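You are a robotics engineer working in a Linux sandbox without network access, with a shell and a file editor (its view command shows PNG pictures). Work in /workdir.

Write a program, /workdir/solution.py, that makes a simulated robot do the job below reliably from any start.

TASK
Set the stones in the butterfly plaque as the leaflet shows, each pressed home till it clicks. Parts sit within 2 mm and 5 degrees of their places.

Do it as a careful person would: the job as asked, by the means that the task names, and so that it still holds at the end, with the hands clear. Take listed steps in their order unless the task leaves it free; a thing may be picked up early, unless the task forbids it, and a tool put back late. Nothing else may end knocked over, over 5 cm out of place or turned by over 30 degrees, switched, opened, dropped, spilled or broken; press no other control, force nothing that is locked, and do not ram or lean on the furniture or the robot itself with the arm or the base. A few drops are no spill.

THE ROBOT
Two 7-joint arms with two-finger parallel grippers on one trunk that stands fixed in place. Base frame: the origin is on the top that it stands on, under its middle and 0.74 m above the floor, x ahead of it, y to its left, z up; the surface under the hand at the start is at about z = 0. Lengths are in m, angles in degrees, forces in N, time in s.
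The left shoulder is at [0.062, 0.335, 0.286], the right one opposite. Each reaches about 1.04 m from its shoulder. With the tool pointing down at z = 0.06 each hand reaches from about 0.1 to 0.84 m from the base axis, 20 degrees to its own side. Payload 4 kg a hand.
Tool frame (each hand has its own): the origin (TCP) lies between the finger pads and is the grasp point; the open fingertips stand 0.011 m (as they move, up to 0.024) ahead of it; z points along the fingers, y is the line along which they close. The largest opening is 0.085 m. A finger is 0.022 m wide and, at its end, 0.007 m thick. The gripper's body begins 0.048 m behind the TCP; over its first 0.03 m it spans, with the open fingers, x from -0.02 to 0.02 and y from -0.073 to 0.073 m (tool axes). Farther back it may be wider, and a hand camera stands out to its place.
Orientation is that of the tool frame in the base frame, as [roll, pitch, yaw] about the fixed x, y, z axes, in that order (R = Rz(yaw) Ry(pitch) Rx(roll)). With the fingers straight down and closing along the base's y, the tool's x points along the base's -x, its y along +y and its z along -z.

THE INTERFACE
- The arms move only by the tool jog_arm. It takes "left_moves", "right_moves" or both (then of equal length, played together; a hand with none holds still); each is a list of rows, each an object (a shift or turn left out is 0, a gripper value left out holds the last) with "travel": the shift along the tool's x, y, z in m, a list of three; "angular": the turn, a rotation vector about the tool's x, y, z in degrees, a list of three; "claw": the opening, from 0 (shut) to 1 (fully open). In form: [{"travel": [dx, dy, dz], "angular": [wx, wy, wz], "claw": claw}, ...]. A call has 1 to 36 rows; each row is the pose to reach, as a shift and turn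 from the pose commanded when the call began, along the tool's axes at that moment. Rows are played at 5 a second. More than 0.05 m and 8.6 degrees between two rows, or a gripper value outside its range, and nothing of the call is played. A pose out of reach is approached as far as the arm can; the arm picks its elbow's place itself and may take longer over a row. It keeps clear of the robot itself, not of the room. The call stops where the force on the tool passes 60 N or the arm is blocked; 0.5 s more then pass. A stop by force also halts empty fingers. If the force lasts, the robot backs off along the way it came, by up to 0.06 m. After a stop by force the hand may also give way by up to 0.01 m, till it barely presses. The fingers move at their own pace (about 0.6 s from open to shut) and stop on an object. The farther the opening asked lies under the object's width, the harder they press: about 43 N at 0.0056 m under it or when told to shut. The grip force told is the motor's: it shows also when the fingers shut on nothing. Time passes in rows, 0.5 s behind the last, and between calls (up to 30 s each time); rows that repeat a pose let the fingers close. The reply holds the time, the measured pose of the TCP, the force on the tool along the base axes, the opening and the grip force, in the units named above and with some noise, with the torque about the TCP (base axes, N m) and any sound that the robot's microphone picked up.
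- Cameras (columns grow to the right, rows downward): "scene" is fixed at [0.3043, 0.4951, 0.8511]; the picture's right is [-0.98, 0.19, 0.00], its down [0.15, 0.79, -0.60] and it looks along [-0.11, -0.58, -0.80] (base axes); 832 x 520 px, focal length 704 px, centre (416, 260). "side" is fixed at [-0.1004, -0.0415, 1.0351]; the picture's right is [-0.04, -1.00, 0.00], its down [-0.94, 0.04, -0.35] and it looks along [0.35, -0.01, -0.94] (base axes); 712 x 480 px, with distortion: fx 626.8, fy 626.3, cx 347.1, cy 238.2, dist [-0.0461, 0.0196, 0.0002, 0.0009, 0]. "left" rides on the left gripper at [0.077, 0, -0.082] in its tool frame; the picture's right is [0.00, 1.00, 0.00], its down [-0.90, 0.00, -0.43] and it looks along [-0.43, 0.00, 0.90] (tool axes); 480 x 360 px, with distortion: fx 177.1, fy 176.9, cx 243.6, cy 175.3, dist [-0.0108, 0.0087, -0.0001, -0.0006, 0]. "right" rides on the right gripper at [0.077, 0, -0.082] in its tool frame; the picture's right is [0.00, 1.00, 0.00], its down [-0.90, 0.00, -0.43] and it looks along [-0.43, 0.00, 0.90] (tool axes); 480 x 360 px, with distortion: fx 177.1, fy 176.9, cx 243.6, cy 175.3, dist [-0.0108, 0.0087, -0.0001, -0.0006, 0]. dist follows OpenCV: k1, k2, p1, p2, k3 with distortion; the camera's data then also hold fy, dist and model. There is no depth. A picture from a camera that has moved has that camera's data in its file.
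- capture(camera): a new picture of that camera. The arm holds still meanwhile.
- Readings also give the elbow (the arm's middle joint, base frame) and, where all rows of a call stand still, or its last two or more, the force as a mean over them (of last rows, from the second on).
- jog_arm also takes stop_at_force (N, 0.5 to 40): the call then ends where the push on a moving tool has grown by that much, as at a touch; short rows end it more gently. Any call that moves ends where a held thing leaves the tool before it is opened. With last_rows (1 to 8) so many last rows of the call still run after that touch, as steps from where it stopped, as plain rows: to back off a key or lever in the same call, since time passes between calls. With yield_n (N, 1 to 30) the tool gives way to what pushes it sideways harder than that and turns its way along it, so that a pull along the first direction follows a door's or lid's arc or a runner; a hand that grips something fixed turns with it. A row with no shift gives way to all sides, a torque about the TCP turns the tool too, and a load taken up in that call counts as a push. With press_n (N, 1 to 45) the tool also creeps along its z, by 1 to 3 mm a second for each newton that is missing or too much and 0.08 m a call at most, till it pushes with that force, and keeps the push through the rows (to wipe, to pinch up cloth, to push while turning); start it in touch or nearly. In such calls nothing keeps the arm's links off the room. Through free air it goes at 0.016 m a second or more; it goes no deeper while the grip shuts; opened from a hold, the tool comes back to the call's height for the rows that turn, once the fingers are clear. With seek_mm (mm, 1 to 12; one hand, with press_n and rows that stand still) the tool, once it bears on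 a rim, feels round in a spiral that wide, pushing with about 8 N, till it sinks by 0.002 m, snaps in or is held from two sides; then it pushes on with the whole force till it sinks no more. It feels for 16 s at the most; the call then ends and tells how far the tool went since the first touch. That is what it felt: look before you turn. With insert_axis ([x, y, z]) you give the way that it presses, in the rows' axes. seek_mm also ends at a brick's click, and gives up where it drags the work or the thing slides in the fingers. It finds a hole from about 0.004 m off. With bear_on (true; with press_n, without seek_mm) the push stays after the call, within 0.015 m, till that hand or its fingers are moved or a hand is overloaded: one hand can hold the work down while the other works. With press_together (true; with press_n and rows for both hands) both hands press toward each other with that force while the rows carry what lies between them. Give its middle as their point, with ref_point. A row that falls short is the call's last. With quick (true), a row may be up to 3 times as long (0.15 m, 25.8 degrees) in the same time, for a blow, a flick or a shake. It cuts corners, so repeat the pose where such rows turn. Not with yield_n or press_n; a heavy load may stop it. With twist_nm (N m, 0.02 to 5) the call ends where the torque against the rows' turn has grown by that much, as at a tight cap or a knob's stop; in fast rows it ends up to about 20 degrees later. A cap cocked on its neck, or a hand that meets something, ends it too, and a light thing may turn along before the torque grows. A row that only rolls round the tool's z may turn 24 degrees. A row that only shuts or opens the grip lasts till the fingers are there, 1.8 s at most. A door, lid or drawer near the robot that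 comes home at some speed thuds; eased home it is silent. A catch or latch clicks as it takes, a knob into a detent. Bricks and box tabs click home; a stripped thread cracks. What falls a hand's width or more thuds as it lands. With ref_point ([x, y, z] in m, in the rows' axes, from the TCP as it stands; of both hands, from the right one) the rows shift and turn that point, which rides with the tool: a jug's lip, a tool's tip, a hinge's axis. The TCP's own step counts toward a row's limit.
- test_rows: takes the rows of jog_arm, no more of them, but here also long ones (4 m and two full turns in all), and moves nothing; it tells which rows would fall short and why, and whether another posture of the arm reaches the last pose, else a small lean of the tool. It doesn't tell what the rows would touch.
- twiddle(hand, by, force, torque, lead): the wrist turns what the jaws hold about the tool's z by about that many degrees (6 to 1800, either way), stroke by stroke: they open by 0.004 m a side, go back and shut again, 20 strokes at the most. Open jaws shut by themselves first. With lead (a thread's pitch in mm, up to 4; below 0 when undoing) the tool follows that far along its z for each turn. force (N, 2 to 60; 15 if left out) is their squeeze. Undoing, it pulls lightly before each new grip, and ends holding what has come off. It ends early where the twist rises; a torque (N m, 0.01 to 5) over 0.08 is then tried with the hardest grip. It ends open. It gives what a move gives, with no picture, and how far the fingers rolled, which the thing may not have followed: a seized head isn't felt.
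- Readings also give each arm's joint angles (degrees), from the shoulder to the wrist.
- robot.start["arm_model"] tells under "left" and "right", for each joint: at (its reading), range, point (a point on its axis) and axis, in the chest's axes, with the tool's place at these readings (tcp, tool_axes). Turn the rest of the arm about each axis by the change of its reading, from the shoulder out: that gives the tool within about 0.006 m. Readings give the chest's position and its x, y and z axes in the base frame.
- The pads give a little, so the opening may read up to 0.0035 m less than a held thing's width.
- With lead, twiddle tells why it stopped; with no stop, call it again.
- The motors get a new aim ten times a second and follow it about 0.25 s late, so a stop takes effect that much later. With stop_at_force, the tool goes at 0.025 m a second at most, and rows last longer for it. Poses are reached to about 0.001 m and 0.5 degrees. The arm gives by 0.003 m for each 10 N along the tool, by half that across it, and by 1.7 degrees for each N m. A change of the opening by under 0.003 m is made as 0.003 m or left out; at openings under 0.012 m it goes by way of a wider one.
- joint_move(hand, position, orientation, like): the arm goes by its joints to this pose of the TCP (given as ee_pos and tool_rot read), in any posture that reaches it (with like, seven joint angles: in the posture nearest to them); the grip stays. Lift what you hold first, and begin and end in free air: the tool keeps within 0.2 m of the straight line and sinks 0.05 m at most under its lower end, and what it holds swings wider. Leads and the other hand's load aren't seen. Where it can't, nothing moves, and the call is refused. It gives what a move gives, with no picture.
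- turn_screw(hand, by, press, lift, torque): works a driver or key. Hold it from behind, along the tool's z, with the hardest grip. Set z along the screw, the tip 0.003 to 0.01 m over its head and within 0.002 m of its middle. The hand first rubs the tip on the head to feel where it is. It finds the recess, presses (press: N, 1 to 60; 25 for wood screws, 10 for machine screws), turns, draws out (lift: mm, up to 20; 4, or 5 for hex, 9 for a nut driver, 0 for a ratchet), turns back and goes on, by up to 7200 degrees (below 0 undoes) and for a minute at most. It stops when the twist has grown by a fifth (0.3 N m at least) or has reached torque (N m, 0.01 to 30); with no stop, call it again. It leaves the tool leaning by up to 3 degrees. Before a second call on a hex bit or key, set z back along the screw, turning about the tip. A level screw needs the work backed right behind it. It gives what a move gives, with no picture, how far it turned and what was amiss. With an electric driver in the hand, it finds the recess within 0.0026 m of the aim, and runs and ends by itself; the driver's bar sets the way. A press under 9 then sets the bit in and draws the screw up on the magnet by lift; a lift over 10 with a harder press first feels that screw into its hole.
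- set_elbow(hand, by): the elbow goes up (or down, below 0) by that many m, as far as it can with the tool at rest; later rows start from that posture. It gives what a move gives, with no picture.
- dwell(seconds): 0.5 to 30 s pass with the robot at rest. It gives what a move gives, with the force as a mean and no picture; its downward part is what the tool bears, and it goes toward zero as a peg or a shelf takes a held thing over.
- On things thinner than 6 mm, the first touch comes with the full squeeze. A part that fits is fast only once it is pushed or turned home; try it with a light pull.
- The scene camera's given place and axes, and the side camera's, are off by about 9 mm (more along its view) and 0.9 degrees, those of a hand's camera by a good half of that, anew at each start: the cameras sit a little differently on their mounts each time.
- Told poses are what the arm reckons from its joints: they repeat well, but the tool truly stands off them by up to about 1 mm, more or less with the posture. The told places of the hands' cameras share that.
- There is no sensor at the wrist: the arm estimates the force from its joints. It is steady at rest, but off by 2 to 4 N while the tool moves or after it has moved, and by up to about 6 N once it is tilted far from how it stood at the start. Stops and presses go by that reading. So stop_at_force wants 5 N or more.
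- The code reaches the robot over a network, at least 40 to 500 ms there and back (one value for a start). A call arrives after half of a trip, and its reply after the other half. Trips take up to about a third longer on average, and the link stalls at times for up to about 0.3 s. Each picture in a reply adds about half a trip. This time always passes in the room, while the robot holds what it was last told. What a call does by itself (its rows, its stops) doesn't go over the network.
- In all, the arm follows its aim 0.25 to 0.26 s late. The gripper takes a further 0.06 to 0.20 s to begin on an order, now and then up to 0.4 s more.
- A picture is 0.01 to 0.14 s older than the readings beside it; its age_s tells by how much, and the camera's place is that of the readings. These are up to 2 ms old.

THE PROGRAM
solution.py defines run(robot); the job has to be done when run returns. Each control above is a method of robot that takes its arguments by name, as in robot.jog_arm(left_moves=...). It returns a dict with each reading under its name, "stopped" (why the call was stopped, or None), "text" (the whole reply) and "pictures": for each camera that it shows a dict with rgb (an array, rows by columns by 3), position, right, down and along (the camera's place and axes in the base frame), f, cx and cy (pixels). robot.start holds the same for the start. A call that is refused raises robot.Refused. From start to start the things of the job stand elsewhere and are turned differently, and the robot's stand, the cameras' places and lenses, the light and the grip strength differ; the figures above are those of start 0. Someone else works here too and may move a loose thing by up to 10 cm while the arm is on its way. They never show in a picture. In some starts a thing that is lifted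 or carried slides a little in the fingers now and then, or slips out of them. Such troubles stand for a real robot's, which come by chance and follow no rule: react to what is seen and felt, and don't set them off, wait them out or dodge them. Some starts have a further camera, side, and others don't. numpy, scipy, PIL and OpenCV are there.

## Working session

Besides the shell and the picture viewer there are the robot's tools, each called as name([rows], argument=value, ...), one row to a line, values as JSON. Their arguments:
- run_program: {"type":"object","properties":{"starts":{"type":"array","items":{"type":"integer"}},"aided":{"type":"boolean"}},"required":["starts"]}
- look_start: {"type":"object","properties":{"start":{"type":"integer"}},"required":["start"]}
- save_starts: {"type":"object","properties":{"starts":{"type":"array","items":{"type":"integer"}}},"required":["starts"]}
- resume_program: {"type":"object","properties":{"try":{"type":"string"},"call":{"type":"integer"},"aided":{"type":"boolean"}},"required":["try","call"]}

Start 0 reads:
clock: 0.0
left_ee_pos: [0.367, 0.0836, 0.3427]
left_tool_rot: [-180.0, 0.0, 180.0]
left_ft_force: [0.0, 0.0, 0.0]
left_moment: [0.0, 0.0, 0.0]
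left_opening: 0.0853
left_gripper_force: 0.1
left_joint angles: [25.2, 12.2, -17.0, 86.6, 3.6, 81.6, 137.6]
left_elbow: [0.1411, 0.2981, 0.6969]
right_ee_pos: [0.525, -0.4312, 0.2766]
right_tool_rot: [-179.9, 0.0, -179.9]
right_ft_force: [0.0, 0.0, 0.0]
right_moment: [0.0, 0.0, 0.0]
right_opening: 0.0853
right_gripper_force: 0.0
right_joint angles: [21.5, 31.2, 56.4, 82.6, -25.9, 80.0, -144.4]
right_elbow: [0.27, -0.2561, 0.6431]
chest position: [0.0001, -0.0, 0.2858]
chest axes: [[1.0, 0.0004, 0.0], [-0.0004, 1.0, 0.0], [0.0, 0.0, 1.0]]
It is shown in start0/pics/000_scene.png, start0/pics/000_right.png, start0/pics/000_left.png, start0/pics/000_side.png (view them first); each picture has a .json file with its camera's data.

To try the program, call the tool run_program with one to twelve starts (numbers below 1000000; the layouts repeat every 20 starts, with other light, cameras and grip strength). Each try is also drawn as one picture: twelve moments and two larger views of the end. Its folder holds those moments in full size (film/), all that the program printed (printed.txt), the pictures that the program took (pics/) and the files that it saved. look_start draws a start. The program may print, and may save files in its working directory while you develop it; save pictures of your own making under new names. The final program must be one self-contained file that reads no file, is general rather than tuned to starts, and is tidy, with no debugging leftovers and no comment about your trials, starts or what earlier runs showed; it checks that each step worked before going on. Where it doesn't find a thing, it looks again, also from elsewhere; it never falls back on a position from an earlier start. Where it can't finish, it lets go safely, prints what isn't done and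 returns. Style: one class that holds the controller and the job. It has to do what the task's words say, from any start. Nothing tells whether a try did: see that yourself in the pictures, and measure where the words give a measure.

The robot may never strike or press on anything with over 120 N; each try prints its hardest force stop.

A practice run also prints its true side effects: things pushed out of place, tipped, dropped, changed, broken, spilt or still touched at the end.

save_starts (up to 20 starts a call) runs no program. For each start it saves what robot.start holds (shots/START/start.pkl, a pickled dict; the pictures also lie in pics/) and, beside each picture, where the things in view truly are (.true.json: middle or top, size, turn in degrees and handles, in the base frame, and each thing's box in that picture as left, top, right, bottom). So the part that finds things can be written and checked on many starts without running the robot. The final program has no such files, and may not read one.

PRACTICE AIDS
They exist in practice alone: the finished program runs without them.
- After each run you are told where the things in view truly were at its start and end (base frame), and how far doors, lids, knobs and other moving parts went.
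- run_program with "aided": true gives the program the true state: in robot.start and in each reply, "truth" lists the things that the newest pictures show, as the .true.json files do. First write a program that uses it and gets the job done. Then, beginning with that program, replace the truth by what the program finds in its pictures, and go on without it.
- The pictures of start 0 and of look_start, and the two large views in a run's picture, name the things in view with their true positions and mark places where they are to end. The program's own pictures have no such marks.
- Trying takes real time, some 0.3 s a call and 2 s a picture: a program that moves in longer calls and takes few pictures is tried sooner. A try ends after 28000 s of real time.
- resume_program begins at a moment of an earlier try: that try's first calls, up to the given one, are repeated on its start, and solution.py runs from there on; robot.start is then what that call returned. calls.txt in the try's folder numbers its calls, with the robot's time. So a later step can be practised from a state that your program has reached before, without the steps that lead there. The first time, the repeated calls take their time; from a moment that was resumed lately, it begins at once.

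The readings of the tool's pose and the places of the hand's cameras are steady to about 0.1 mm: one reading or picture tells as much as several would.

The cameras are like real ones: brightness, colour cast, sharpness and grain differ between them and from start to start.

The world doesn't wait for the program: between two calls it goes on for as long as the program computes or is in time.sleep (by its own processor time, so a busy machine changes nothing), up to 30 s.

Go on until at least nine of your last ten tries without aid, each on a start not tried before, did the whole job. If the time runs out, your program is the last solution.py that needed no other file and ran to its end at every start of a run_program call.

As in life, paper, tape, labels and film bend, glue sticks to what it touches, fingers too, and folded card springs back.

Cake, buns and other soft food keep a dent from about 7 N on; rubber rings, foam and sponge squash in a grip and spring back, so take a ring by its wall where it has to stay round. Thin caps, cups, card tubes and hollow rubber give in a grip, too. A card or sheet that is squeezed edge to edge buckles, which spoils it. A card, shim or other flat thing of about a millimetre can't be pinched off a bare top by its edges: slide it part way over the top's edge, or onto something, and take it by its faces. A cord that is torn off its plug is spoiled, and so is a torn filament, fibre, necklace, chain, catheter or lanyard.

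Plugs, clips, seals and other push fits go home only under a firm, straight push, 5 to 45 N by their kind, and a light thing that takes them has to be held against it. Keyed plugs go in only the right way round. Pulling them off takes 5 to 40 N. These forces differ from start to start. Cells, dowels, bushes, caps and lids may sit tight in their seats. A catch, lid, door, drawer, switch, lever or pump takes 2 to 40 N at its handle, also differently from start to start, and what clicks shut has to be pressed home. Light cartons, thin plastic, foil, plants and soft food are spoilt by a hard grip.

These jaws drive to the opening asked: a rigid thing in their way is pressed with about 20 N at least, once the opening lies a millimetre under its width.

```bash
cd /workdir; ls -laR . | head -50; cat start0/pics/*.json; nproc; free -g; python3 -c "import numpy, scipy, cv2, PIL; print(numpy.__version__, scipy.__version__, cv2.__version__, PIL.__version__)"
```

```text
.:
total 16
drwxr-xr-x  4 agent agent 4096 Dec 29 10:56 .
drwxr-xr-x 22 root  root  4096 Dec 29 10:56 ..
drwxr-xr-x  2 agent agent 4096 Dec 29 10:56 pics
drwxr-xr-x  3 agent agent 4096 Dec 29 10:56 start0

./pics:
total 8
drwxr-xr-x 2 agent agent 4096 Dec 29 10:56 .
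drwxr-xr-x 4 agent agent 4096 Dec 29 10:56 ..

./start0:
total 12
drwxr-xr-x 3 agent agent 4096 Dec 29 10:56 .
drwxr-xr-x 4 agent agent 4096 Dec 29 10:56 ..
drwxr-xr-x 2 agent agent 4096 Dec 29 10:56 pics

./start0/pics:
total 1708
drwxr-xr-x 2 agent agent   4096 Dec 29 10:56 .
drwxr-xr-x 3 agent agent   4096 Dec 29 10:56 ..
-rw-r--r-- 1 agent agent    275 Jan  1  1970 000_left.json
-rw-r--r-- 1 agent agent 268114 Jan  1  1970 000_left.png
-rw-r--r-- 1 agent agent    278 Jan  1  1970 000_right.json
-rw-r--r-- 1 agent agent 260683 Jan  1  1970 000_right.png
-rw-r--r-- 1 agent agent    197 Jan  1  1970 000_scene.json
-rw-r--r-- 1 agent agent 727623 Jan  1  1970 000_scene.png
-rw-r--r-- 1 agent agent    279 Jan  1  1970 000_side.json
-rw-r--r-- 1 agent agent 462346 Jan  1  1970 000_side.png
{"position": [0.2903, 0.0827, 0.4246], "right": [-0.0013, 1.0, 0.0001], "down": [0.9026, 0.0011, 0.4304], "along": [0.4304, 0.0007, -0.9026], "f": 177.1, "cx": 243.6, "cy": 175.3, "fy": 176.9, "dist": [-0.0108, 0.0087, -0.0001, -0.0006, 0], "model": "radial", "age_s": 0.093}{"position": [0.4479, -0.4308, 0.3579], "right": [-0.0025, 1.0, -0.0013], "down": [0.9032, 0.0028, 0.4292], "along": [0.4292, -0.0001, -0.9032], "f": 177.1, "cx": 243.6, "cy": 175.3, "fy": 176.9, "dist": [-0.0108, 0.0087, -0.0001, -0.0006, 0], "model": "radial", "age_s": 0.099}{"position": [0.3043, 0.4951, 0.8511], "right": [-0.9816, 0.191, 0.0], "down": [0.1535, 0.7889, -0.5951], "along": [-0.1136, -0.5841, -0.8037], "f": 703.9, "cx": 416.0, "cy": 260.0, "age_s": 0.076}{"position": [-0.1004, -0.0415, 1.0351], "right": [-0.0417, -0.9991, 0.0], "down": [-0.9366, 0.0391, -0.3481], "along": [0.3478, -0.0145, -0.9374], "f": 626.8, "cx": 347.1, "cy": 238.2, "fy": 626.3, "dist": [-0.0461, 0.0196, 0.0002, 0.0009, 0], "model":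 "radial", "age_s": 0.092}2
               total        used        free      shared  buff/cache   available
Mem:               3           0           3           0           0           3
Swap:              0           0           0
2.3.5 1.16.1 4.12.0 12.3.0
```

View /workdir/start0/pics/000_scene.png

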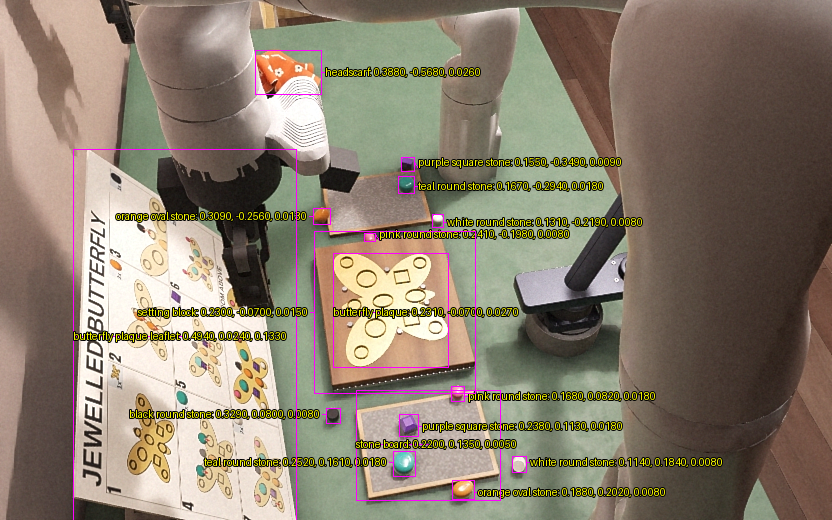

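View /workdir/start0/pics/000_side.png

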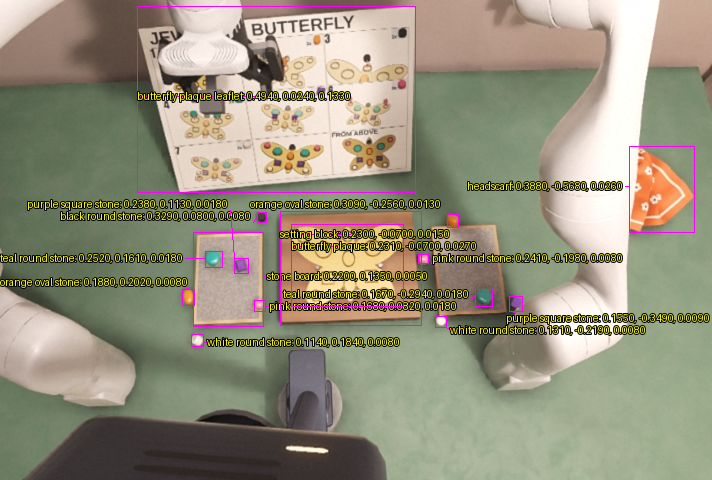

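View /workdir/start0/pics/000_left.png

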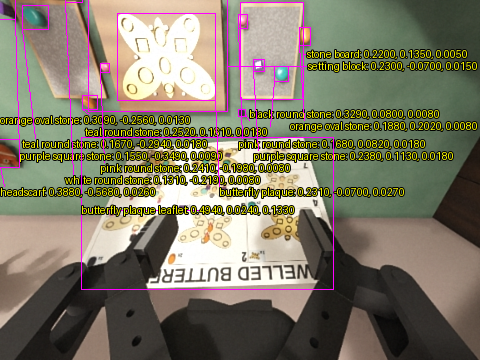

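View /workdir/start0/pics/000_right.png

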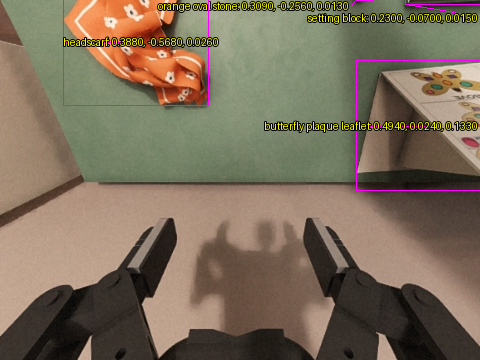

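save_starts(starts=[0,1,2,3,4,5,6,7,8,9,10,11,12,13,14,15,16,17,18,19])

```text
shots/0: start.pkl, pics/000_scene.true.json, pics/000_right.true.json, pics/000_left.true.json, pics/000_side.true.json
shots/1: start.pkl, pics/000_scene.true.json, pics/000_right.true.json, pics/000_left.true.json, pics/000_side.true.json
shots/2: start.pkl, pics/000_scene.true.json, pics/000_right.true.json, pics/000_left.true.json, pics/000_side.true.json
shots/3: start.pkl, pics/000_scene.true.json, pics/000_right.true.json, pics/000_left.true.json, pics/000_side.true.json
shots/4: start.pkl, pics/000_scene.true.json, pics/000_right.true.json, pics/000_left.true.json, pics/000_side.true.json
shots/5: start.pkl, pics/000_scene.true.json, pics/000_right.true.json, pics/000_left.true.json, pics/000_side.true.json
shots/6: start.pkl, pics/000_scene.true.json, pics/000_right.true.json, pics/000_left.true.json, pics/000_side.true.json
shots/7: start.pkl, pics/000_scene.true.json, pics/000_right.true.json, pics/000_left.true.json, pics/000_side.true.json
shots/8: start.pkl, pics/000_scene.true.json, pics/000_right.true.json, pics/000_left.true.json, pics/000_side.true.json
shots/9: start.pkl, pics/000_scene.true.json, pics/000_right.true.json, pics/000_left.true.json, pics/000_side.true.json
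shots/10: start.pkl, pics/000_scene.true.json, pics/000_right.true.json, pics/000_left.true.json, pics/000_side.true.json
shots/11: start.pkl, pics/000_scene.true.json, pics/000_right.true.json, pics/000_left.true.json, pics/000_side.true.json
shots/12: start.pkl, pics/000_scene.true.json, pics/000_right.true.json, pics/000_left.true.json, pics/000_side.true.json
shots/13: start.pkl, pics/000_scene.true.json, pics/000_right.true.json, pics/000_left.true.json, pics/000_side.true.json
shots/14: start.pkl, pics/000_scene.true.json, pics/000_right.true.json, pics/000_left.true.json, pics/000_side.true.json
shots/15: start.pkl, pics/000_scene.true.json, pics/000_right.true.json, pics/000_left.true.json, pics/000_side.true.json
shots/16: start.pkl, pics/000_scene.true.json, pics/000_right.true.json, pics/000_left.true.json, pics/000_side.true.json
shots/17: start.pkl, pics/000_scene.true.json, pics/000_right.true.json, pics/000_left.true.json, pics/000_side.true.json
shots/18: start.pkl, pics/000_scene.true.json, pics/000_right.true.json, pics/000_left.true.json, pics/000_side.true.json
shots/19: start.pkl, pics/000_scene.true.json, pics/000_right.true.json, pics/000_left.true.json, pics/000_side.true.json
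```

```bash
cd /workdir; ls shots/0 shots/0/pics; cat shots/0/pics/000_scene.true.json; echo; python3 -c "
import pickle
d=pickle.load(open('shots/0/start.pkl','rb'))
for k,v in d.items():
    if k=='pictures':
        for c,p in v.items(): print(c,{a:(b.shape if hasattr(b,'shape') and a=='rgb' else b) for a,b in p.items()})
    else: print(k,repr(v))
"
```

```text
shots/0:
pics
start.pkl

shots/0/pics:
000_left.json
000_left.png
000_left.true.json
000_right.json
000_right.png
000_right.true.json
000_scene.json
000_scene.png
000_scene.true.json
000_side.json
000_side.png
000_side.true.json
{"time_s": 0.0, "things": [{"name": "black round stone", "centre": [0.329, 0.08, 0.008], "size": [0.016, 0.016, 0.016], "yaw": -124.0, "tilt": 180, "foot_top_z": [0.0, 0.016], "box": [326, 408, 340, 423]}, {"name": "orange oval stone", "centre": [0.188, 0.202, 0.008], "size": [0.018, 0.026, 0.016], "yaw": -78.0, "tilt": 0, "foot_top_z": [0.0, 0.016], "box": [452, 480, 474, 499]}, {"name": "orange oval stone", "centre": [0.309, -0.256, 0.013], "size": [0.018, 0.026, 0.016], "yaw": 107.0, "tilt": 37, "foot_top_z": [-0.002, 0.029], "box": [313, 208, 330, 224]}, {"name": "teal round stone", "centre": [0.252, 0.161, 0.018], "size": [0.026, 0.026, 0.016], "yaw": 25.0, "tilt": 0, "foot_top_z": [0.01, 0.026], "box": [393, 451, 415, 476]}, {"name": "pink round stone", "centre": [0.168, 0.082, 0.018], "size": [0.016, 0.016, 0.016], "yaw": 179.0, "tilt": 0, "foot_top_z": [0.01, 0.026], "box": [451, 386, 464, 401]}, {"name": "purple square stone", "centre": [0.238, 0.113, 0.018], "size": [0.018, 0.018, 0.016], "yaw": -166.0, "tilt": 0, "foot_top_z": [0.01, 0.026], "box": [399, 414, 418, 436]}, {"name": "white round stone", "centre": [0.114, 0.184, 0.008], "size": [0.016, 0.016, 0.016], "yaw": -69.0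, "tilt": 135, "foot_top_z": [-0.005, 0.022], "box": [512, 456, 526, 472]}, {"name": "teal round stone", "centre": [0.167, -0.294, 0.018], "size": [0.026, 0.026, 0.016], "yaw": -57.0, "tilt": 0, "foot_top_z": [0.01, 0.026], "box": [398, 176, 414, 193]}, {"name": "pink round stone", "centre": [0.241, -0.198, 0.008], "size": [0.016, 0.016, 0.016], "yaw": 2.0, "tilt": 90, "foot_top_z": [-0.003, 0.019], "box": [364, 233, 375, 241]}, {"name": "purple square stone", "centre": [0.155, -0.349, 0.009], "size": [0.018, 0.018, 0.016], "yaw": 150.0, "tilt": 90, "foot_top_z": [0.0, 0.018], "box": [401, 157, 414, 171]}, {"name": "white round stone", "centre": [0.131, -0.219, 0.008], "size": [0.016, 0.016, 0.016], "yaw": 174.0, "tilt": 0, "foot_top_z": [0.0, 0.016], "box": [432, 214, 443, 227]}, {"name": "butterfly plaque leaflet", "centre": [0.494, 0.024, 0.133], "size": [0.42, 0.193, 0.265], "yaw": -86.0, "tilt": 0, "foot_top_z": [0.0, 0.265], "box": [73, 149, 296, 520]}, {"name": "headscarf", "centre": [0.388, -0.568, 0.026], "corners": [[0.274, -0.585, 0.018], [0.344, -0.707, 0.003], [0.465, -0.576, 0.016], [0.448, -0.492, 0.013]], "top_z": 0.076, "own_corners": [[0.467, -0.513, 0.005], [0.434, -0.589, 0.012], [0.344, -0.707, 0.003], [0.31, -0.52, 0.001]], "lies_open": 0.26, "box": [255, 50, 321, 94]}, {"name": "stone board", "centre": [0.22, 0.135, 0.005], "size": [0.115, 0.16, 0.01], "yaw": -90.0, "tilt": 0, "foot_top_z": [0.0, 0.01], "box": [356, 390, 500, 500]}, {"name": "butterfly plaque", "centre": [0.231, -0.07, 0.027], "size": [0.191, 0.14, 0.006], "yaw": -90.0, "tilt": 0, "foot_top_z": [0.024, 0.031], "box": [333, 253, 448, 367]}, {"name": "setting block", "centre": [0.23, -0.07, 0.015], "size": [0.23, 0.19, 0.029], "yaw": -90.0, "tilt": 0, "foot_top_z": [0.0, 0.029], "box":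 [314, 231, 475, 393]}]}
stopped None
text 'clock: 0.0\nleft_ee_pos: [0.367, 0.0836, 0.3427]\nleft_tool_rot: [-180.0, 0.0, 180.0]\nleft_ft_force: [0.0, 0.0, 0.0]\nleft_moment: [0.0, 0.0, 0.0]\nleft_opening: 0.0853\nleft_gripper_force: 0.1\nleft_joint angles: [25.2, 12.2, -17.0, 86.6, 3.6, 81.6, 137.6]\nleft_elbow: [0.1411, 0.2981, 0.6969]\nright_ee_pos: [0.525, -0.4312, 0.2766]\nright_tool_rot: [-179.9, 0.0, -179.9]\nright_ft_force: [0.0, 0.0, 0.0]\nright_moment: [0.0, 0.0, 0.0]\nright_opening: 0.0853\nright_gripper_force: 0.0\nright_joint angles: [21.5, 31.2, 56.4, 82.6, -25.9, 80.0, -144.4]\nright_elbow: [0.27, -0.2561, 0.6431]\nchest position: [0.0001, -0.0, 0.2858]\nchest axes: [[1.0, 0.0004, 0.0], [-0.0004, 1.0, 0.0], [0.0, 0.0, 1.0]]'
clock 0.0
left_ee_pos [0.367, 0.0836, 0.3427]
left_tool_rot [-180.0, 0.0, 180.0]
left_ft_force [0.0, 0.0, 0.0]
left_moment [0.0, 0.0, 0.0]
left_opening 0.0853
left_gripper_force 0.1
left_joint angles [25.2, 12.2, -17.0, 86.6, 3.6, 81.6, 137.6]
left_elbow [0.1411, 0.2981, 0.6969]
right_ee_pos [0.525, -0.4312, 0.2766]
right_tool_rot [-179.9, 0.0, -179.9]
right_ft_force [0.0, 0.0, 0.0]
right_moment [0.0, 0.0, 0.0]
right_opening 0.0853
right_gripper_force 0.0
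right_joint angles [21.5, 31.2, 56.4, 82.6, -25.9, 80.0, -144.4]
right_elbow [0.27, -0.2561, 0.6431]
chest position [0.0001, -0.0, 0.2858]
chest axes [[1.0, 0.0004, 0.0], [-0.0004, 1.0, 0.0], [0.0, 0.0, 1.0]]
scene {'position': array([0.3043, 0.4951, 0.8511]), 'right': array([-0.9816,  0.191 ,  0.    ]), 'down': array([ 0.1535,  0.7889, -0.5951]), 'along': array([-0.1136, -0.5841, -0.8037]), 'f': 703.9, 'cx': 416.0, 'cy': 260.0, 'age_s': 0.076, 'rgb': (520, 832, 3)}
right {'position': array([ 0.4479, -0.4308,  0.3579]), 'right': array([-0.0025,  1.    , -0.0013]), 'down': array([0.9032, 0.0028, 0.4292]), 'along': array([ 4.292e-01, -1.000e-04, -9.032e-01]), 'f': 177.1, 'cx': 243.6, 'cy': 175.3, 'fy': 176.9, 'dist': array([-0.0108,  0.0087, -0.0001, -0.0006,  0.    ]), 'model': 'radial', 'age_s': 0.099, 'rgb': (360, 480, 3)}
left {'position': array([0.2903, 0.0827, 0.4246]), 'right': array([-1.3e-03,  1.0e+00,  1.0e-04]), 'down': array([0.9026, 0.0011, 0.4304]), 'along': array([ 4.304e-01,  7.000e-04, -9.026e-01]), 'f': 177.1, 'cx': 243.6, 'cy': 175.3, 'fy': 176.9, 'dist': array([-0.0108,  0.0087, -0.0001, -0.0006,  0.    ]), 'model': 'radial', 'age_s': 0.093, 'rgb': (360, 480, 3)}
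side {'position': array([-0.1004, -0.0415,  1.0351]), 'right': array([-0.0417, -0.9991,  0.    ]), 'down': array([-0.9366,  0.0391, -0.3481]), 'along': array([ 0.3478, -0.0145, -0.9374]), 'f': 626.8, 'cx': 347.1, 'cy': 238.2, 'fy': 626.3, 'dist': array([-0.0461,  0.0196,  0.0002,  0.0009,  0.    ]), 'model': 'radial', 'age_s': 0.092, 'rgb': (480, 712, 3)}
arm_model {'left': {'at': [25.15, 12.24, -17.05, 86.63, 3.62, 81.64, 137.63], 'range': [[-175.0, 175.0], [-126.0, 126.0], [-175.0, 175.0], [2.0, 145.0], [-175.0, 175.0], [-117.0, 117.0], [-175.0, 175.0]], 'point': [[0.06, 0.33, -0.1283], [0.0623, 0.3349, 0.0], [0.1054, 0.3217, 0.2056], [0.1415, 0.298, 0.4116], [0.2897, 0.1543, 0.3818], [0.367, 0.0836, 0.3665], [0.367, 0.0834, 0.199]], 'axis': [[0.0, 0.0, -1.0], [0.425, 0.9052, 0.0], [0.1919, -0.0901, 0.9773], [0.6656, 0.7437, -0.0622], [0.7312, -0.6666, -0.1449], [0.6737, 0.739, 0.0004], [0.0006, -0.0001, -1.0]], 'slides': [False, False, False, False, False, False, False], 'tcp': [0.3671, 0.0834, 0.057], 'tool_axes': [[-1.0, -0.0002, -0.0006], [-0.0002, 1.0, -0.0001], [0.0006, -0.0001, -1.0]]}, 'right': {'at': [21.49, 31.17, 56.44, 82.55, -25.87, 80.03, -144.36], 'range': [[-175.0, 175.0], [-126.0, 126.0], [-175.0, 175.0], [2.0, 145.0], [-175.0, 175.0], [-117.0, 117.0], [-175.0, 175.0]], 'point': [[0.06, -0.33, -0.1283], [0.062, -0.335, 0.0], [0.1656, -0.301, 0.18], [0.2699, -0.2562, 0.3573], [0.4399, -0.3706, 0.3185], [0.5249, -0.4311, 0.3002], [0.5249, -0.4312, 0.1328]], 'axis': [[0.0, 0.0, 1.0], [-0.3663, 0.9305, 0.0], [-0.4816, -0.1896, -0.8557], [0.4609, 0.7756, -0.4313], [-0.8015, 0.5724, 0.1728], [0.5809, 0.814, -0.0016], [0.0007, 0.0015, 1.0]], 'slides': [False, False, False, False, False, False, False], 'tcp': [0.5248, -0.4314, -0.0093], 'tool_axes': [[-1.0, -0.0021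, 0.0007], [-0.0021, 1.0, -0.0015], [-0.0007, -0.0015, -1.0]]}}
```

View /workdir/shots/0/pics/000_scene.png

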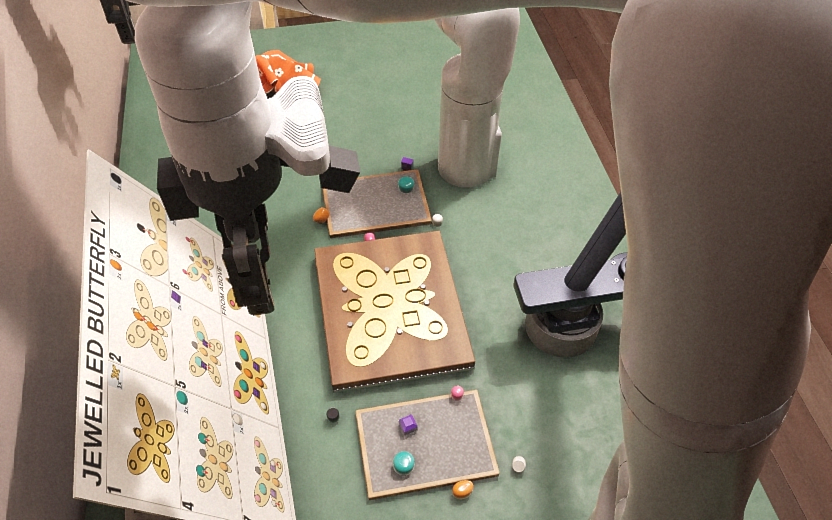

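```bash
cd /workdir; cat > truth.py <<'E'
import json,glob
def things(s):
    out={}
    for f in sorted(glob.glob(f'shots/{s}/pics/*.true.json')):
        for t in json.load(open(f))['things']:
            out[(t['name'],tuple(t['centre']))]=t
    return sorted(out.values(),key=lambda t:t['name'])
if __name__=='__main__':
    import sys
    for s in sys.argv[1:]:
        print('== start',s, [f.split('_')[-1] for f in glob.glob(f'shots/{s}/pics/*.png')])
        for t in things(s):
            print('  ',t['name'],t['centre'],t.get('size'),t.get('yaw'),t.get('tilt'))
E
python3 truth.py 0 1 2 3 4 5 6 7 8 9
```

```text
== start 0 ['scene.png', 'left.png', 'right.png', 'side.png']
   black round stone [0.329, 0.08, 0.008] [0.016, 0.016, 0.016] -124.0 180
   butterfly plaque [0.231, -0.07, 0.027] [0.191, 0.14, 0.006] -90.0 0
   butterfly plaque leaflet [0.494, 0.024, 0.133] [0.42, 0.193, 0.265] -86.0 0
   headscarf [0.388, -0.568, 0.026] None None None
   orange oval stone [0.188, 0.202, 0.008] [0.018, 0.026, 0.016] -78.0 0
   orange oval stone [0.309, -0.256, 0.013] [0.018, 0.026, 0.016] 107.0 37
   pink round stone [0.168, 0.082, 0.018] [0.016, 0.016, 0.016] 179.0 0
   pink round stone [0.241, -0.198, 0.008] [0.016, 0.016, 0.016] 2.0 90
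   purple square stone [0.238, 0.113, 0.018] [0.018, 0.018, 0.016] -166.0 0
   purple square stone [0.155, -0.349, 0.009] [0.018, 0.018, 0.016] 150.0 90
   setting block [0.23, -0.07, 0.015] [0.23, 0.19, 0.029] -90.0 0
   stone board [0.22, 0.135, 0.005] [0.115, 0.16, 0.01] -90.0 0
   teal round stone [0.252, 0.161, 0.018] [0.026, 0.026, 0.016] 25.0 0
   teal round stone [0.167, -0.294, 0.018] [0.026, 0.026, 0.016] -57.0 0
   white round stone [0.114, 0.184, 0.008] [0.016, 0.016, 0.016] -69.0 135
   white round stone [0.131, -0.219, 0.008] [0.016, 0.016, 0.016] 174.0 0
== start 1 ['scene.png', 'left.png', 'right.png', 'side.png']
   black round stone [0.371, 0.007, 0.008] [0.016, 0.016, 0.016] -178.0 90
   butterfly plaque [0.331, -0.12, 0.027] [0.191, 0.14, 0.006] -90.0 0
   butterfly plaque leaflet [0.591, -0.15, 0.133] [0.42, 0.193, 0.265] -92.0 0
   headscarf [0.488, -0.618, 0.026] None None None
   orange oval stone [0.244, 0.032, 0.018] [0.018, 0.026, 0.016] 66.0 0
   orange oval stone [0.442, -0.35, 0.009] [0.018, 0.026, 0.016] -153.0 135
   pink round stone [0.313, 0.139, 0.018] [0.016, 0.016, 0.016] -64.0 0
   pink round stone [0.302, -0.349, 0.018] [0.016, 0.016, 0.016] -14.0 0
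   purple square stone [0.365, 0.062, 0.018] [0.018, 0.018, 0.016] -127.0 0
   purple square stone [0.241, -0.268, 0.018] [0.018, 0.018, 0.016] 48.0 0
   setting block [0.33, -0.12, 0.015] [0.23, 0.19, 0.029] -90.0 0
   stone board [0.32, 0.085, 0.005] [0.115, 0.16, 0.01] -90.0 0
   teal round stone [0.407, 0.148, 0.013] [0.026, 0.026, 0.016] -127.0 34
   teal round stone [0.346, -0.273, 0.018] [0.026, 0.026, 0.016] 77.0 0
   white round stone [0.329, 0.084, 0.018] [0.016, 0.016, 0.016] 39.0 0
   white round stone [0.24, -0.391, 0.008] [0.016, 0.016, 0.016] 85.0 0
== start 2 ['scene.png', 'left.png', 'right.png', 'side.png']
   black round stone [0.427, 0.086, 0.008] [0.016, 0.016, 0.016] 144.0 180
   butterfly plaque [0.331, -0.07, 0.027] [0.191, 0.14, 0.006] -90.0 0
   butterfly plaque leaflet [0.587, -0.055, 0.133] [0.42, 0.193, 0.265] -86.0 0
   headscarf [0.488, -0.568, 0.026] None None None
   orange oval stone [0.4, 0.215, 0.008] [0.018, 0.026, 0.016] -101.0 180
   orange oval stone [0.368, -0.33, 0.018] [0.018, 0.026, 0.016] -147.0 0
   pink round stone [0.262, 0.095, 0.018] [0.016, 0.016, 0.016] 74.0 0
   pink round stone [0.303, -0.208, 0.008] [0.016, 0.016, 0.016] 131.0 0
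   purple square stone [0.363, 0.11, 0.018] [0.018, 0.018, 0.016] 25.0 0
   purple square stone [0.345, -0.259, 0.018] [0.018, 0.018, 0.016] 83.0 0
   setting block [0.33, -0.07, 0.015] [0.23, 0.19, 0.029] -90.0 0
   stone board [0.32, -0.275, 0.005] [0.115, 0.16, 0.01] -90.0 0
   teal round stone [0.268, 0.169, 0.018] [0.026, 0.026, 0.016] -180.0 0
   teal round stone [0.408, -0.247, 0.013] [0.026, 0.026, 0.016] 99.0 37
   white round stone [0.423, 0.137, 0.008] [0.016, 0.016, 0.016] -152.0 134
   white round stone [0.213, -0.258, 0.008] [0.016, 0.016, 0.016] 108.0 90
== start 3 ['scene.png', 'left.png', 'right.png', 'side.png']
   black round stone [0.262, 0.215, 0.018] [0.016, 0.016, 0.016] 61.0 0
   butterfly plaque [0.231, 0.03, 0.027] [0.191, 0.14, 0.006] -90.0 0
   butterfly plaque leaflet [0.482, 0.088, 0.133] [0.42, 0.193, 0.265] -98.0 0
   orange oval stone [0.132, 0.301, 0.008] [0.018, 0.026, 0.016] -60.0 0
   orange oval stone [0.288, -0.267, 0.008] [0.018, 0.026, 0.016] 101.0 180
   pink round stone [0.131, 0.247, 0.008] [0.016, 0.016, 0.016] 149.0 0
   pink round stone [0.31, -0.192, 0.008] [0.016, 0.016, 0.016] -41.0 0
   purple square stone [0.231, 0.249, 0.018] [0.018, 0.018, 0.016] 74.0 0
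   purple square stone [0.125, -0.228, 0.008] [0.018, 0.018, 0.016] -61.0 0
   setting block [0.23, 0.03, 0.015] [0.23, 0.19, 0.029] -90.0 0
   stone board [0.22, 0.235, 0.005] [0.115, 0.16, 0.01] -90.0 0
   stone board [0.22, -0.175, 0.005] [0.115, 0.16, 0.01] -90.0 0
   teal round stone [0.312, 0.187, 0.013] [0.026, 0.026, 0.016] -58.0 29
   teal round stone [0.221, -0.182, 0.018] [0.026, 0.026, 0.016] -91.0 0
   white round stone [0.229, 0.287, 0.018] [0.016, 0.016, 0.016] -172.0 0
   white round stone [0.196, -0.109, 0.008] [0.016, 0.016, 0.016] -24.0 0
== start 4 ['scene.png', 'left.png', 'right.png', 'side.png']
   black round stone [0.349, 0.158, 0.008] [0.016, 0.016, 0.016] 162.0 180
   butterfly plaque [0.331, 0.03, 0.027] [0.191, 0.14, 0.006] -90.0 0
   butterfly plaque leaflet [0.597, -0.012, 0.133] [0.42, 0.193, 0.265] -87.0 0
   orange oval stone [0.369, 0.271, 0.018] [0.018, 0.026, 0.016] 71.0 0
   orange oval stone [0.206, -0.146, 0.008] [0.018, 0.026, 0.016] -28.0 180
   pink round stone [0.299, 0.193, 0.018] [0.016, 0.016, 0.016] -126.0 0
   pink round stone [0.321, -0.101, 0.008] [0.016, 0.016, 0.016] -7.0 90
   purple square stone [0.417, 0.219, 0.009] [0.018, 0.018, 0.016] -52.0 90
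   purple square stone [0.396, -0.185, 0.018] [0.018, 0.018, 0.016] -54.0 0
   setting block [0.33, 0.03, 0.015] [0.23, 0.19, 0.029] -90.0 0
   stone board [0.32, 0.235, 0.005] [0.115, 0.16, 0.01] -90.0 0
   stone board [0.32, -0.175, 0.005] [0.115, 0.16, 0.01] -90.0 0
   teal round stone [0.32, 0.261, 0.018] [0.026, 0.026, 0.016] -90.0 0
   teal round stone [0.309, -0.241, 0.013] [0.026, 0.026, 0.016] 106.0 36
   white round stone [0.26, 0.158, 0.008] [0.016, 0.016, 0.016] 98.0 180
   white round stone [0.25, -0.12, 0.018] [0.016, 0.016, 0.016] 97.0 0
== start 5 ['scene.png', 'left.png', 'right.png', 'side.png']
   black round stone [0.346, 0.13, 0.018] [0.016, 0.016, 0.016] -108.0 0
   butterfly plaque [0.281, -0.07, 0.027] [0.191, 0.14, 0.006] -90.0 0
   butterfly plaque leaflet [0.539, 0.056, 0.133] [0.42, 0.193, 0.265] -93.0 0
   orange oval stone [0.334, 0.098, 0.018] [0.018, 0.026, 0.016] -91.0 0
   orange oval stone [0.21, -0.207, 0.009] [0.018, 0.026, 0.016] 0.0 90
   pink round stone [0.26, 0.101, 0.018] [0.016, 0.016, 0.016] 75.0 0
   pink round stone [0.285, -0.222, 0.018] [0.016, 0.016, 0.016] -137.0 0
   purple square stone [0.314, 0.142, 0.018] [0.018, 0.018, 0.016] -87.0 0
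   purple square stone [0.244, -0.292, 0.018] [0.018, 0.018, 0.016] -80.0 0
   setting block [0.28, -0.07, 0.015] [0.23, 0.19, 0.029] -90.0 0
   stone board [0.264, -0.279, 0.005] [0.115, 0.16, 0.01] -86.0 0
   stone board [0.276, 0.136, 0.005] [0.115, 0.16, 0.01] -98.0 0
   teal round stone [0.229, 0.191, 0.018] [0.026, 0.026, 0.016] 62.0 0
   teal round stone [0.19, -0.33, 0.018] [0.026, 0.026, 0.016] 120.0 0
   white round stone [0.354, 0.194, 0.008] [0.016, 0.016, 0.016] 23.0 0
   white round stone [0.356, -0.316, 0.008] [0.016, 0.016, 0.016] -48.0 0
== start 6 ['scene.png', 'left.png', 'right.png', 'side.png']
   black round stone [0.321, 0.222, 0.018] [0.016, 0.016, 0.016] 141.0 0
   butterfly plaque [0.331, 0.03, 0.027] [0.191, 0.14, 0.006] -90.0 0
   butterfly plaque leaflet [0.577, -0.029, 0.133] [0.42, 0.193, 0.265] -81.0 0
   orange oval stone [0.443, 0.223, 0.009] [0.018, 0.026, 0.016] 74.0 90
   orange oval stone [0.259, -0.155, 0.018] [0.018, 0.026, 0.016] 92.0 0
   pink round stone [0.192, 0.198, 0.008] [0.016, 0.016, 0.016] -90.0 90
   pink round stone [0.284, -0.197, 0.018] [0.016, 0.016, 0.016] 3.0 0
   purple square stone [0.287, 0.247, 0.018] [0.018, 0.018, 0.016] -11.0 0
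   purple square stone [0.291, -0.118, 0.018] [0.018, 0.018, 0.016] -66.0 0
   setting block [0.33, 0.03, 0.015] [0.23, 0.19, 0.029] -90.0 0
   stone board [0.32, 0.235, 0.005] [0.115, 0.16, 0.01] -90.0 0
   stone board [0.307, -0.165, 0.005] [0.115, 0.16, 0.01] -85.0 0
   teal round stone [0.409, 0.177, 0.013] [0.026, 0.026, 0.016] -87.0 36
   teal round stone [0.365, -0.216, 0.018] [0.026, 0.026, 0.016] -87.0 0
   white round stone [0.226, 0.274, 0.008] [0.016, 0.016, 0.016] -92.0 90
   white round stone [0.23, -0.247, 0.008] [0.016, 0.016, 0.016] 166.0 90
== start 7 ['scene.png', 'left.png', 'right.png', 'side.png']
   black round stone [0.272, 0.214, 0.008] [0.016, 0.016, 0.016] -174.0 90
   butterfly plaque [0.331, -0.07, 0.027] [0.191, 0.14, 0.006] -90.0 0
   butterfly plaque leaflet [0.578, 0.041, 0.133] [0.42, 0.193, 0.265] -97.0 0
   orange oval stone [0.259, 0.087, 0.018] [0.018, 0.026, 0.016] 4.0 0
   orange oval stone [0.229, -0.262, 0.011] [0.018, 0.026, 0.016] -9.0 35
   pink round stone [0.211, 0.172, 0.008] [0.016, 0.016, 0.016] -137.0 180
   pink round stone [0.433, -0.191, 0.008] [0.016, 0.016, 0.016] 132.0 90
   purple square stone [0.395, 0.11, 0.018] [0.018, 0.018, 0.016] 75.0 0
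   purple square stone [0.215, -0.314, 0.009] [0.018, 0.018, 0.016] 0.0 90
   setting block [0.33, -0.07, 0.015] [0.23, 0.19, 0.029] -90.0 0
   stone board [0.319, 0.143, 0.005] [0.115, 0.16, 0.01] -82.0 0
   stone board [0.32, -0.275, 0.005] [0.115, 0.16, 0.01] -90.0 0
   teal round stone [0.279, 0.16, 0.018] [0.026, 0.026, 0.016] -105.0 0
   teal round stone [0.409, -0.278, 0.013] [0.026, 0.026, 0.016] 100.0 34
   white round stone [0.353, 0.098, 0.018] [0.016, 0.016, 0.016] -164.0 0
   white round stone [0.321, -0.289, 0.018] [0.016, 0.016, 0.016] 37.0 0
== start 8 ['scene.png', 'left.png', 'right.png', 'side.png']
   black round stone [0.228, 0.251, 0.018] [0.016, 0.016, 0.016] 132.0 0
   butterfly plaque [0.231, 0.03, 0.027] [0.191, 0.14, 0.006] -90.0 0
   butterfly plaque leaflet [0.48, -0.015, 0.133] [0.42, 0.193, 0.265] -82.0 0
   orange oval stone [0.3, 0.219, 0.009] [0.018, 0.026, 0.016] 62.0 90
   orange oval stone [0.312, -0.235, 0.009] [0.018, 0.026, 0.016] 91.0 90
   pink round stone [0.188, 0.235, 0.018] [0.016, 0.016, 0.016] -129.0 0
   pink round stone [0.208, -0.212, 0.018] [0.016, 0.016, 0.016] 42.0 0
   purple square stone [0.114, 0.283, 0.008] [0.018, 0.018, 0.016] 21.0 0
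   purple square stone [0.123, -0.113, 0.009] [0.018, 0.018, 0.016] -34.0 90
   setting block [0.23, 0.03, 0.015] [0.23, 0.19, 0.029] -90.0 0
   stone board [0.217, -0.18, 0.005] [0.115, 0.16, 0.01] -89.0 0
   stone board [0.209, 0.239, 0.005] [0.115, 0.16, 0.01] -101.0 0
   teal round stone [0.281, 0.26, 0.018] [0.026, 0.026, 0.016] 166.0 0
   teal round stone [0.126, -0.206, 0.013] [0.026, 0.026, 0.016] -118.0 30
   white round stone [0.225, 0.192, 0.018] [0.016, 0.016, 0.016] -84.0 0
   white round stone [0.194, -0.11, 0.008] [0.016, 0.016, 0.016] -178.0 90
== start 9 ['scene.png', 'left.png', 'right.png', 'side.png']
   black round stone [0.293, 0.107, 0.008] [0.016, 0.016, 0.016] -147.0 180
   butterfly plaque [0.331, -0.02, 0.027] [0.191, 0.14, 0.006] -90.0 0
   butterfly plaque leaflet [0.582, -0.125, 0.133] [0.42, 0.193, 0.265] -86.0 0
   orange oval stone [0.351, 0.137, 0.018] [0.018, 0.026, 0.016] 144.0 0
   orange oval stone [0.363, -0.144, 0.008] [0.018, 0.026, 0.016] -100.0 180
   pink round stone [0.408, 0.219, 0.008] [0.016, 0.016, 0.016] -33.0 0
   pink round stone [0.39, -0.269, 0.018] [0.016, 0.016, 0.016] 150.0 0
   purple square stone [0.346, 0.207, 0.018] [0.018, 0.018, 0.016] -76.0 0
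   purple square stone [0.31, -0.193, 0.018] [0.018, 0.018, 0.016] 130.0 0
   setting block [0.33, -0.02, 0.015] [0.23, 0.19, 0.029] -90.0 0
   stone board [0.32, 0.185, 0.005] [0.115, 0.16, 0.01] -90.0 0
   stone board [0.317, -0.225, 0.005] [0.115, 0.16, 0.01] -94.0 0
   teal round stone [0.231, 0.226, 0.013] [0.026, 0.026, 0.016] 35.0 36
   teal round stone [0.264, -0.321, 0.008] [0.026, 0.026, 0.016] 164.0 180
   white round stone [0.318, 0.252, 0.008] [0.016, 0.016, 0.016] 29.0 0
   white round stone [0.41, -0.24, 0.008] [0.016, 0.016, 0.016] 83.0 90
```

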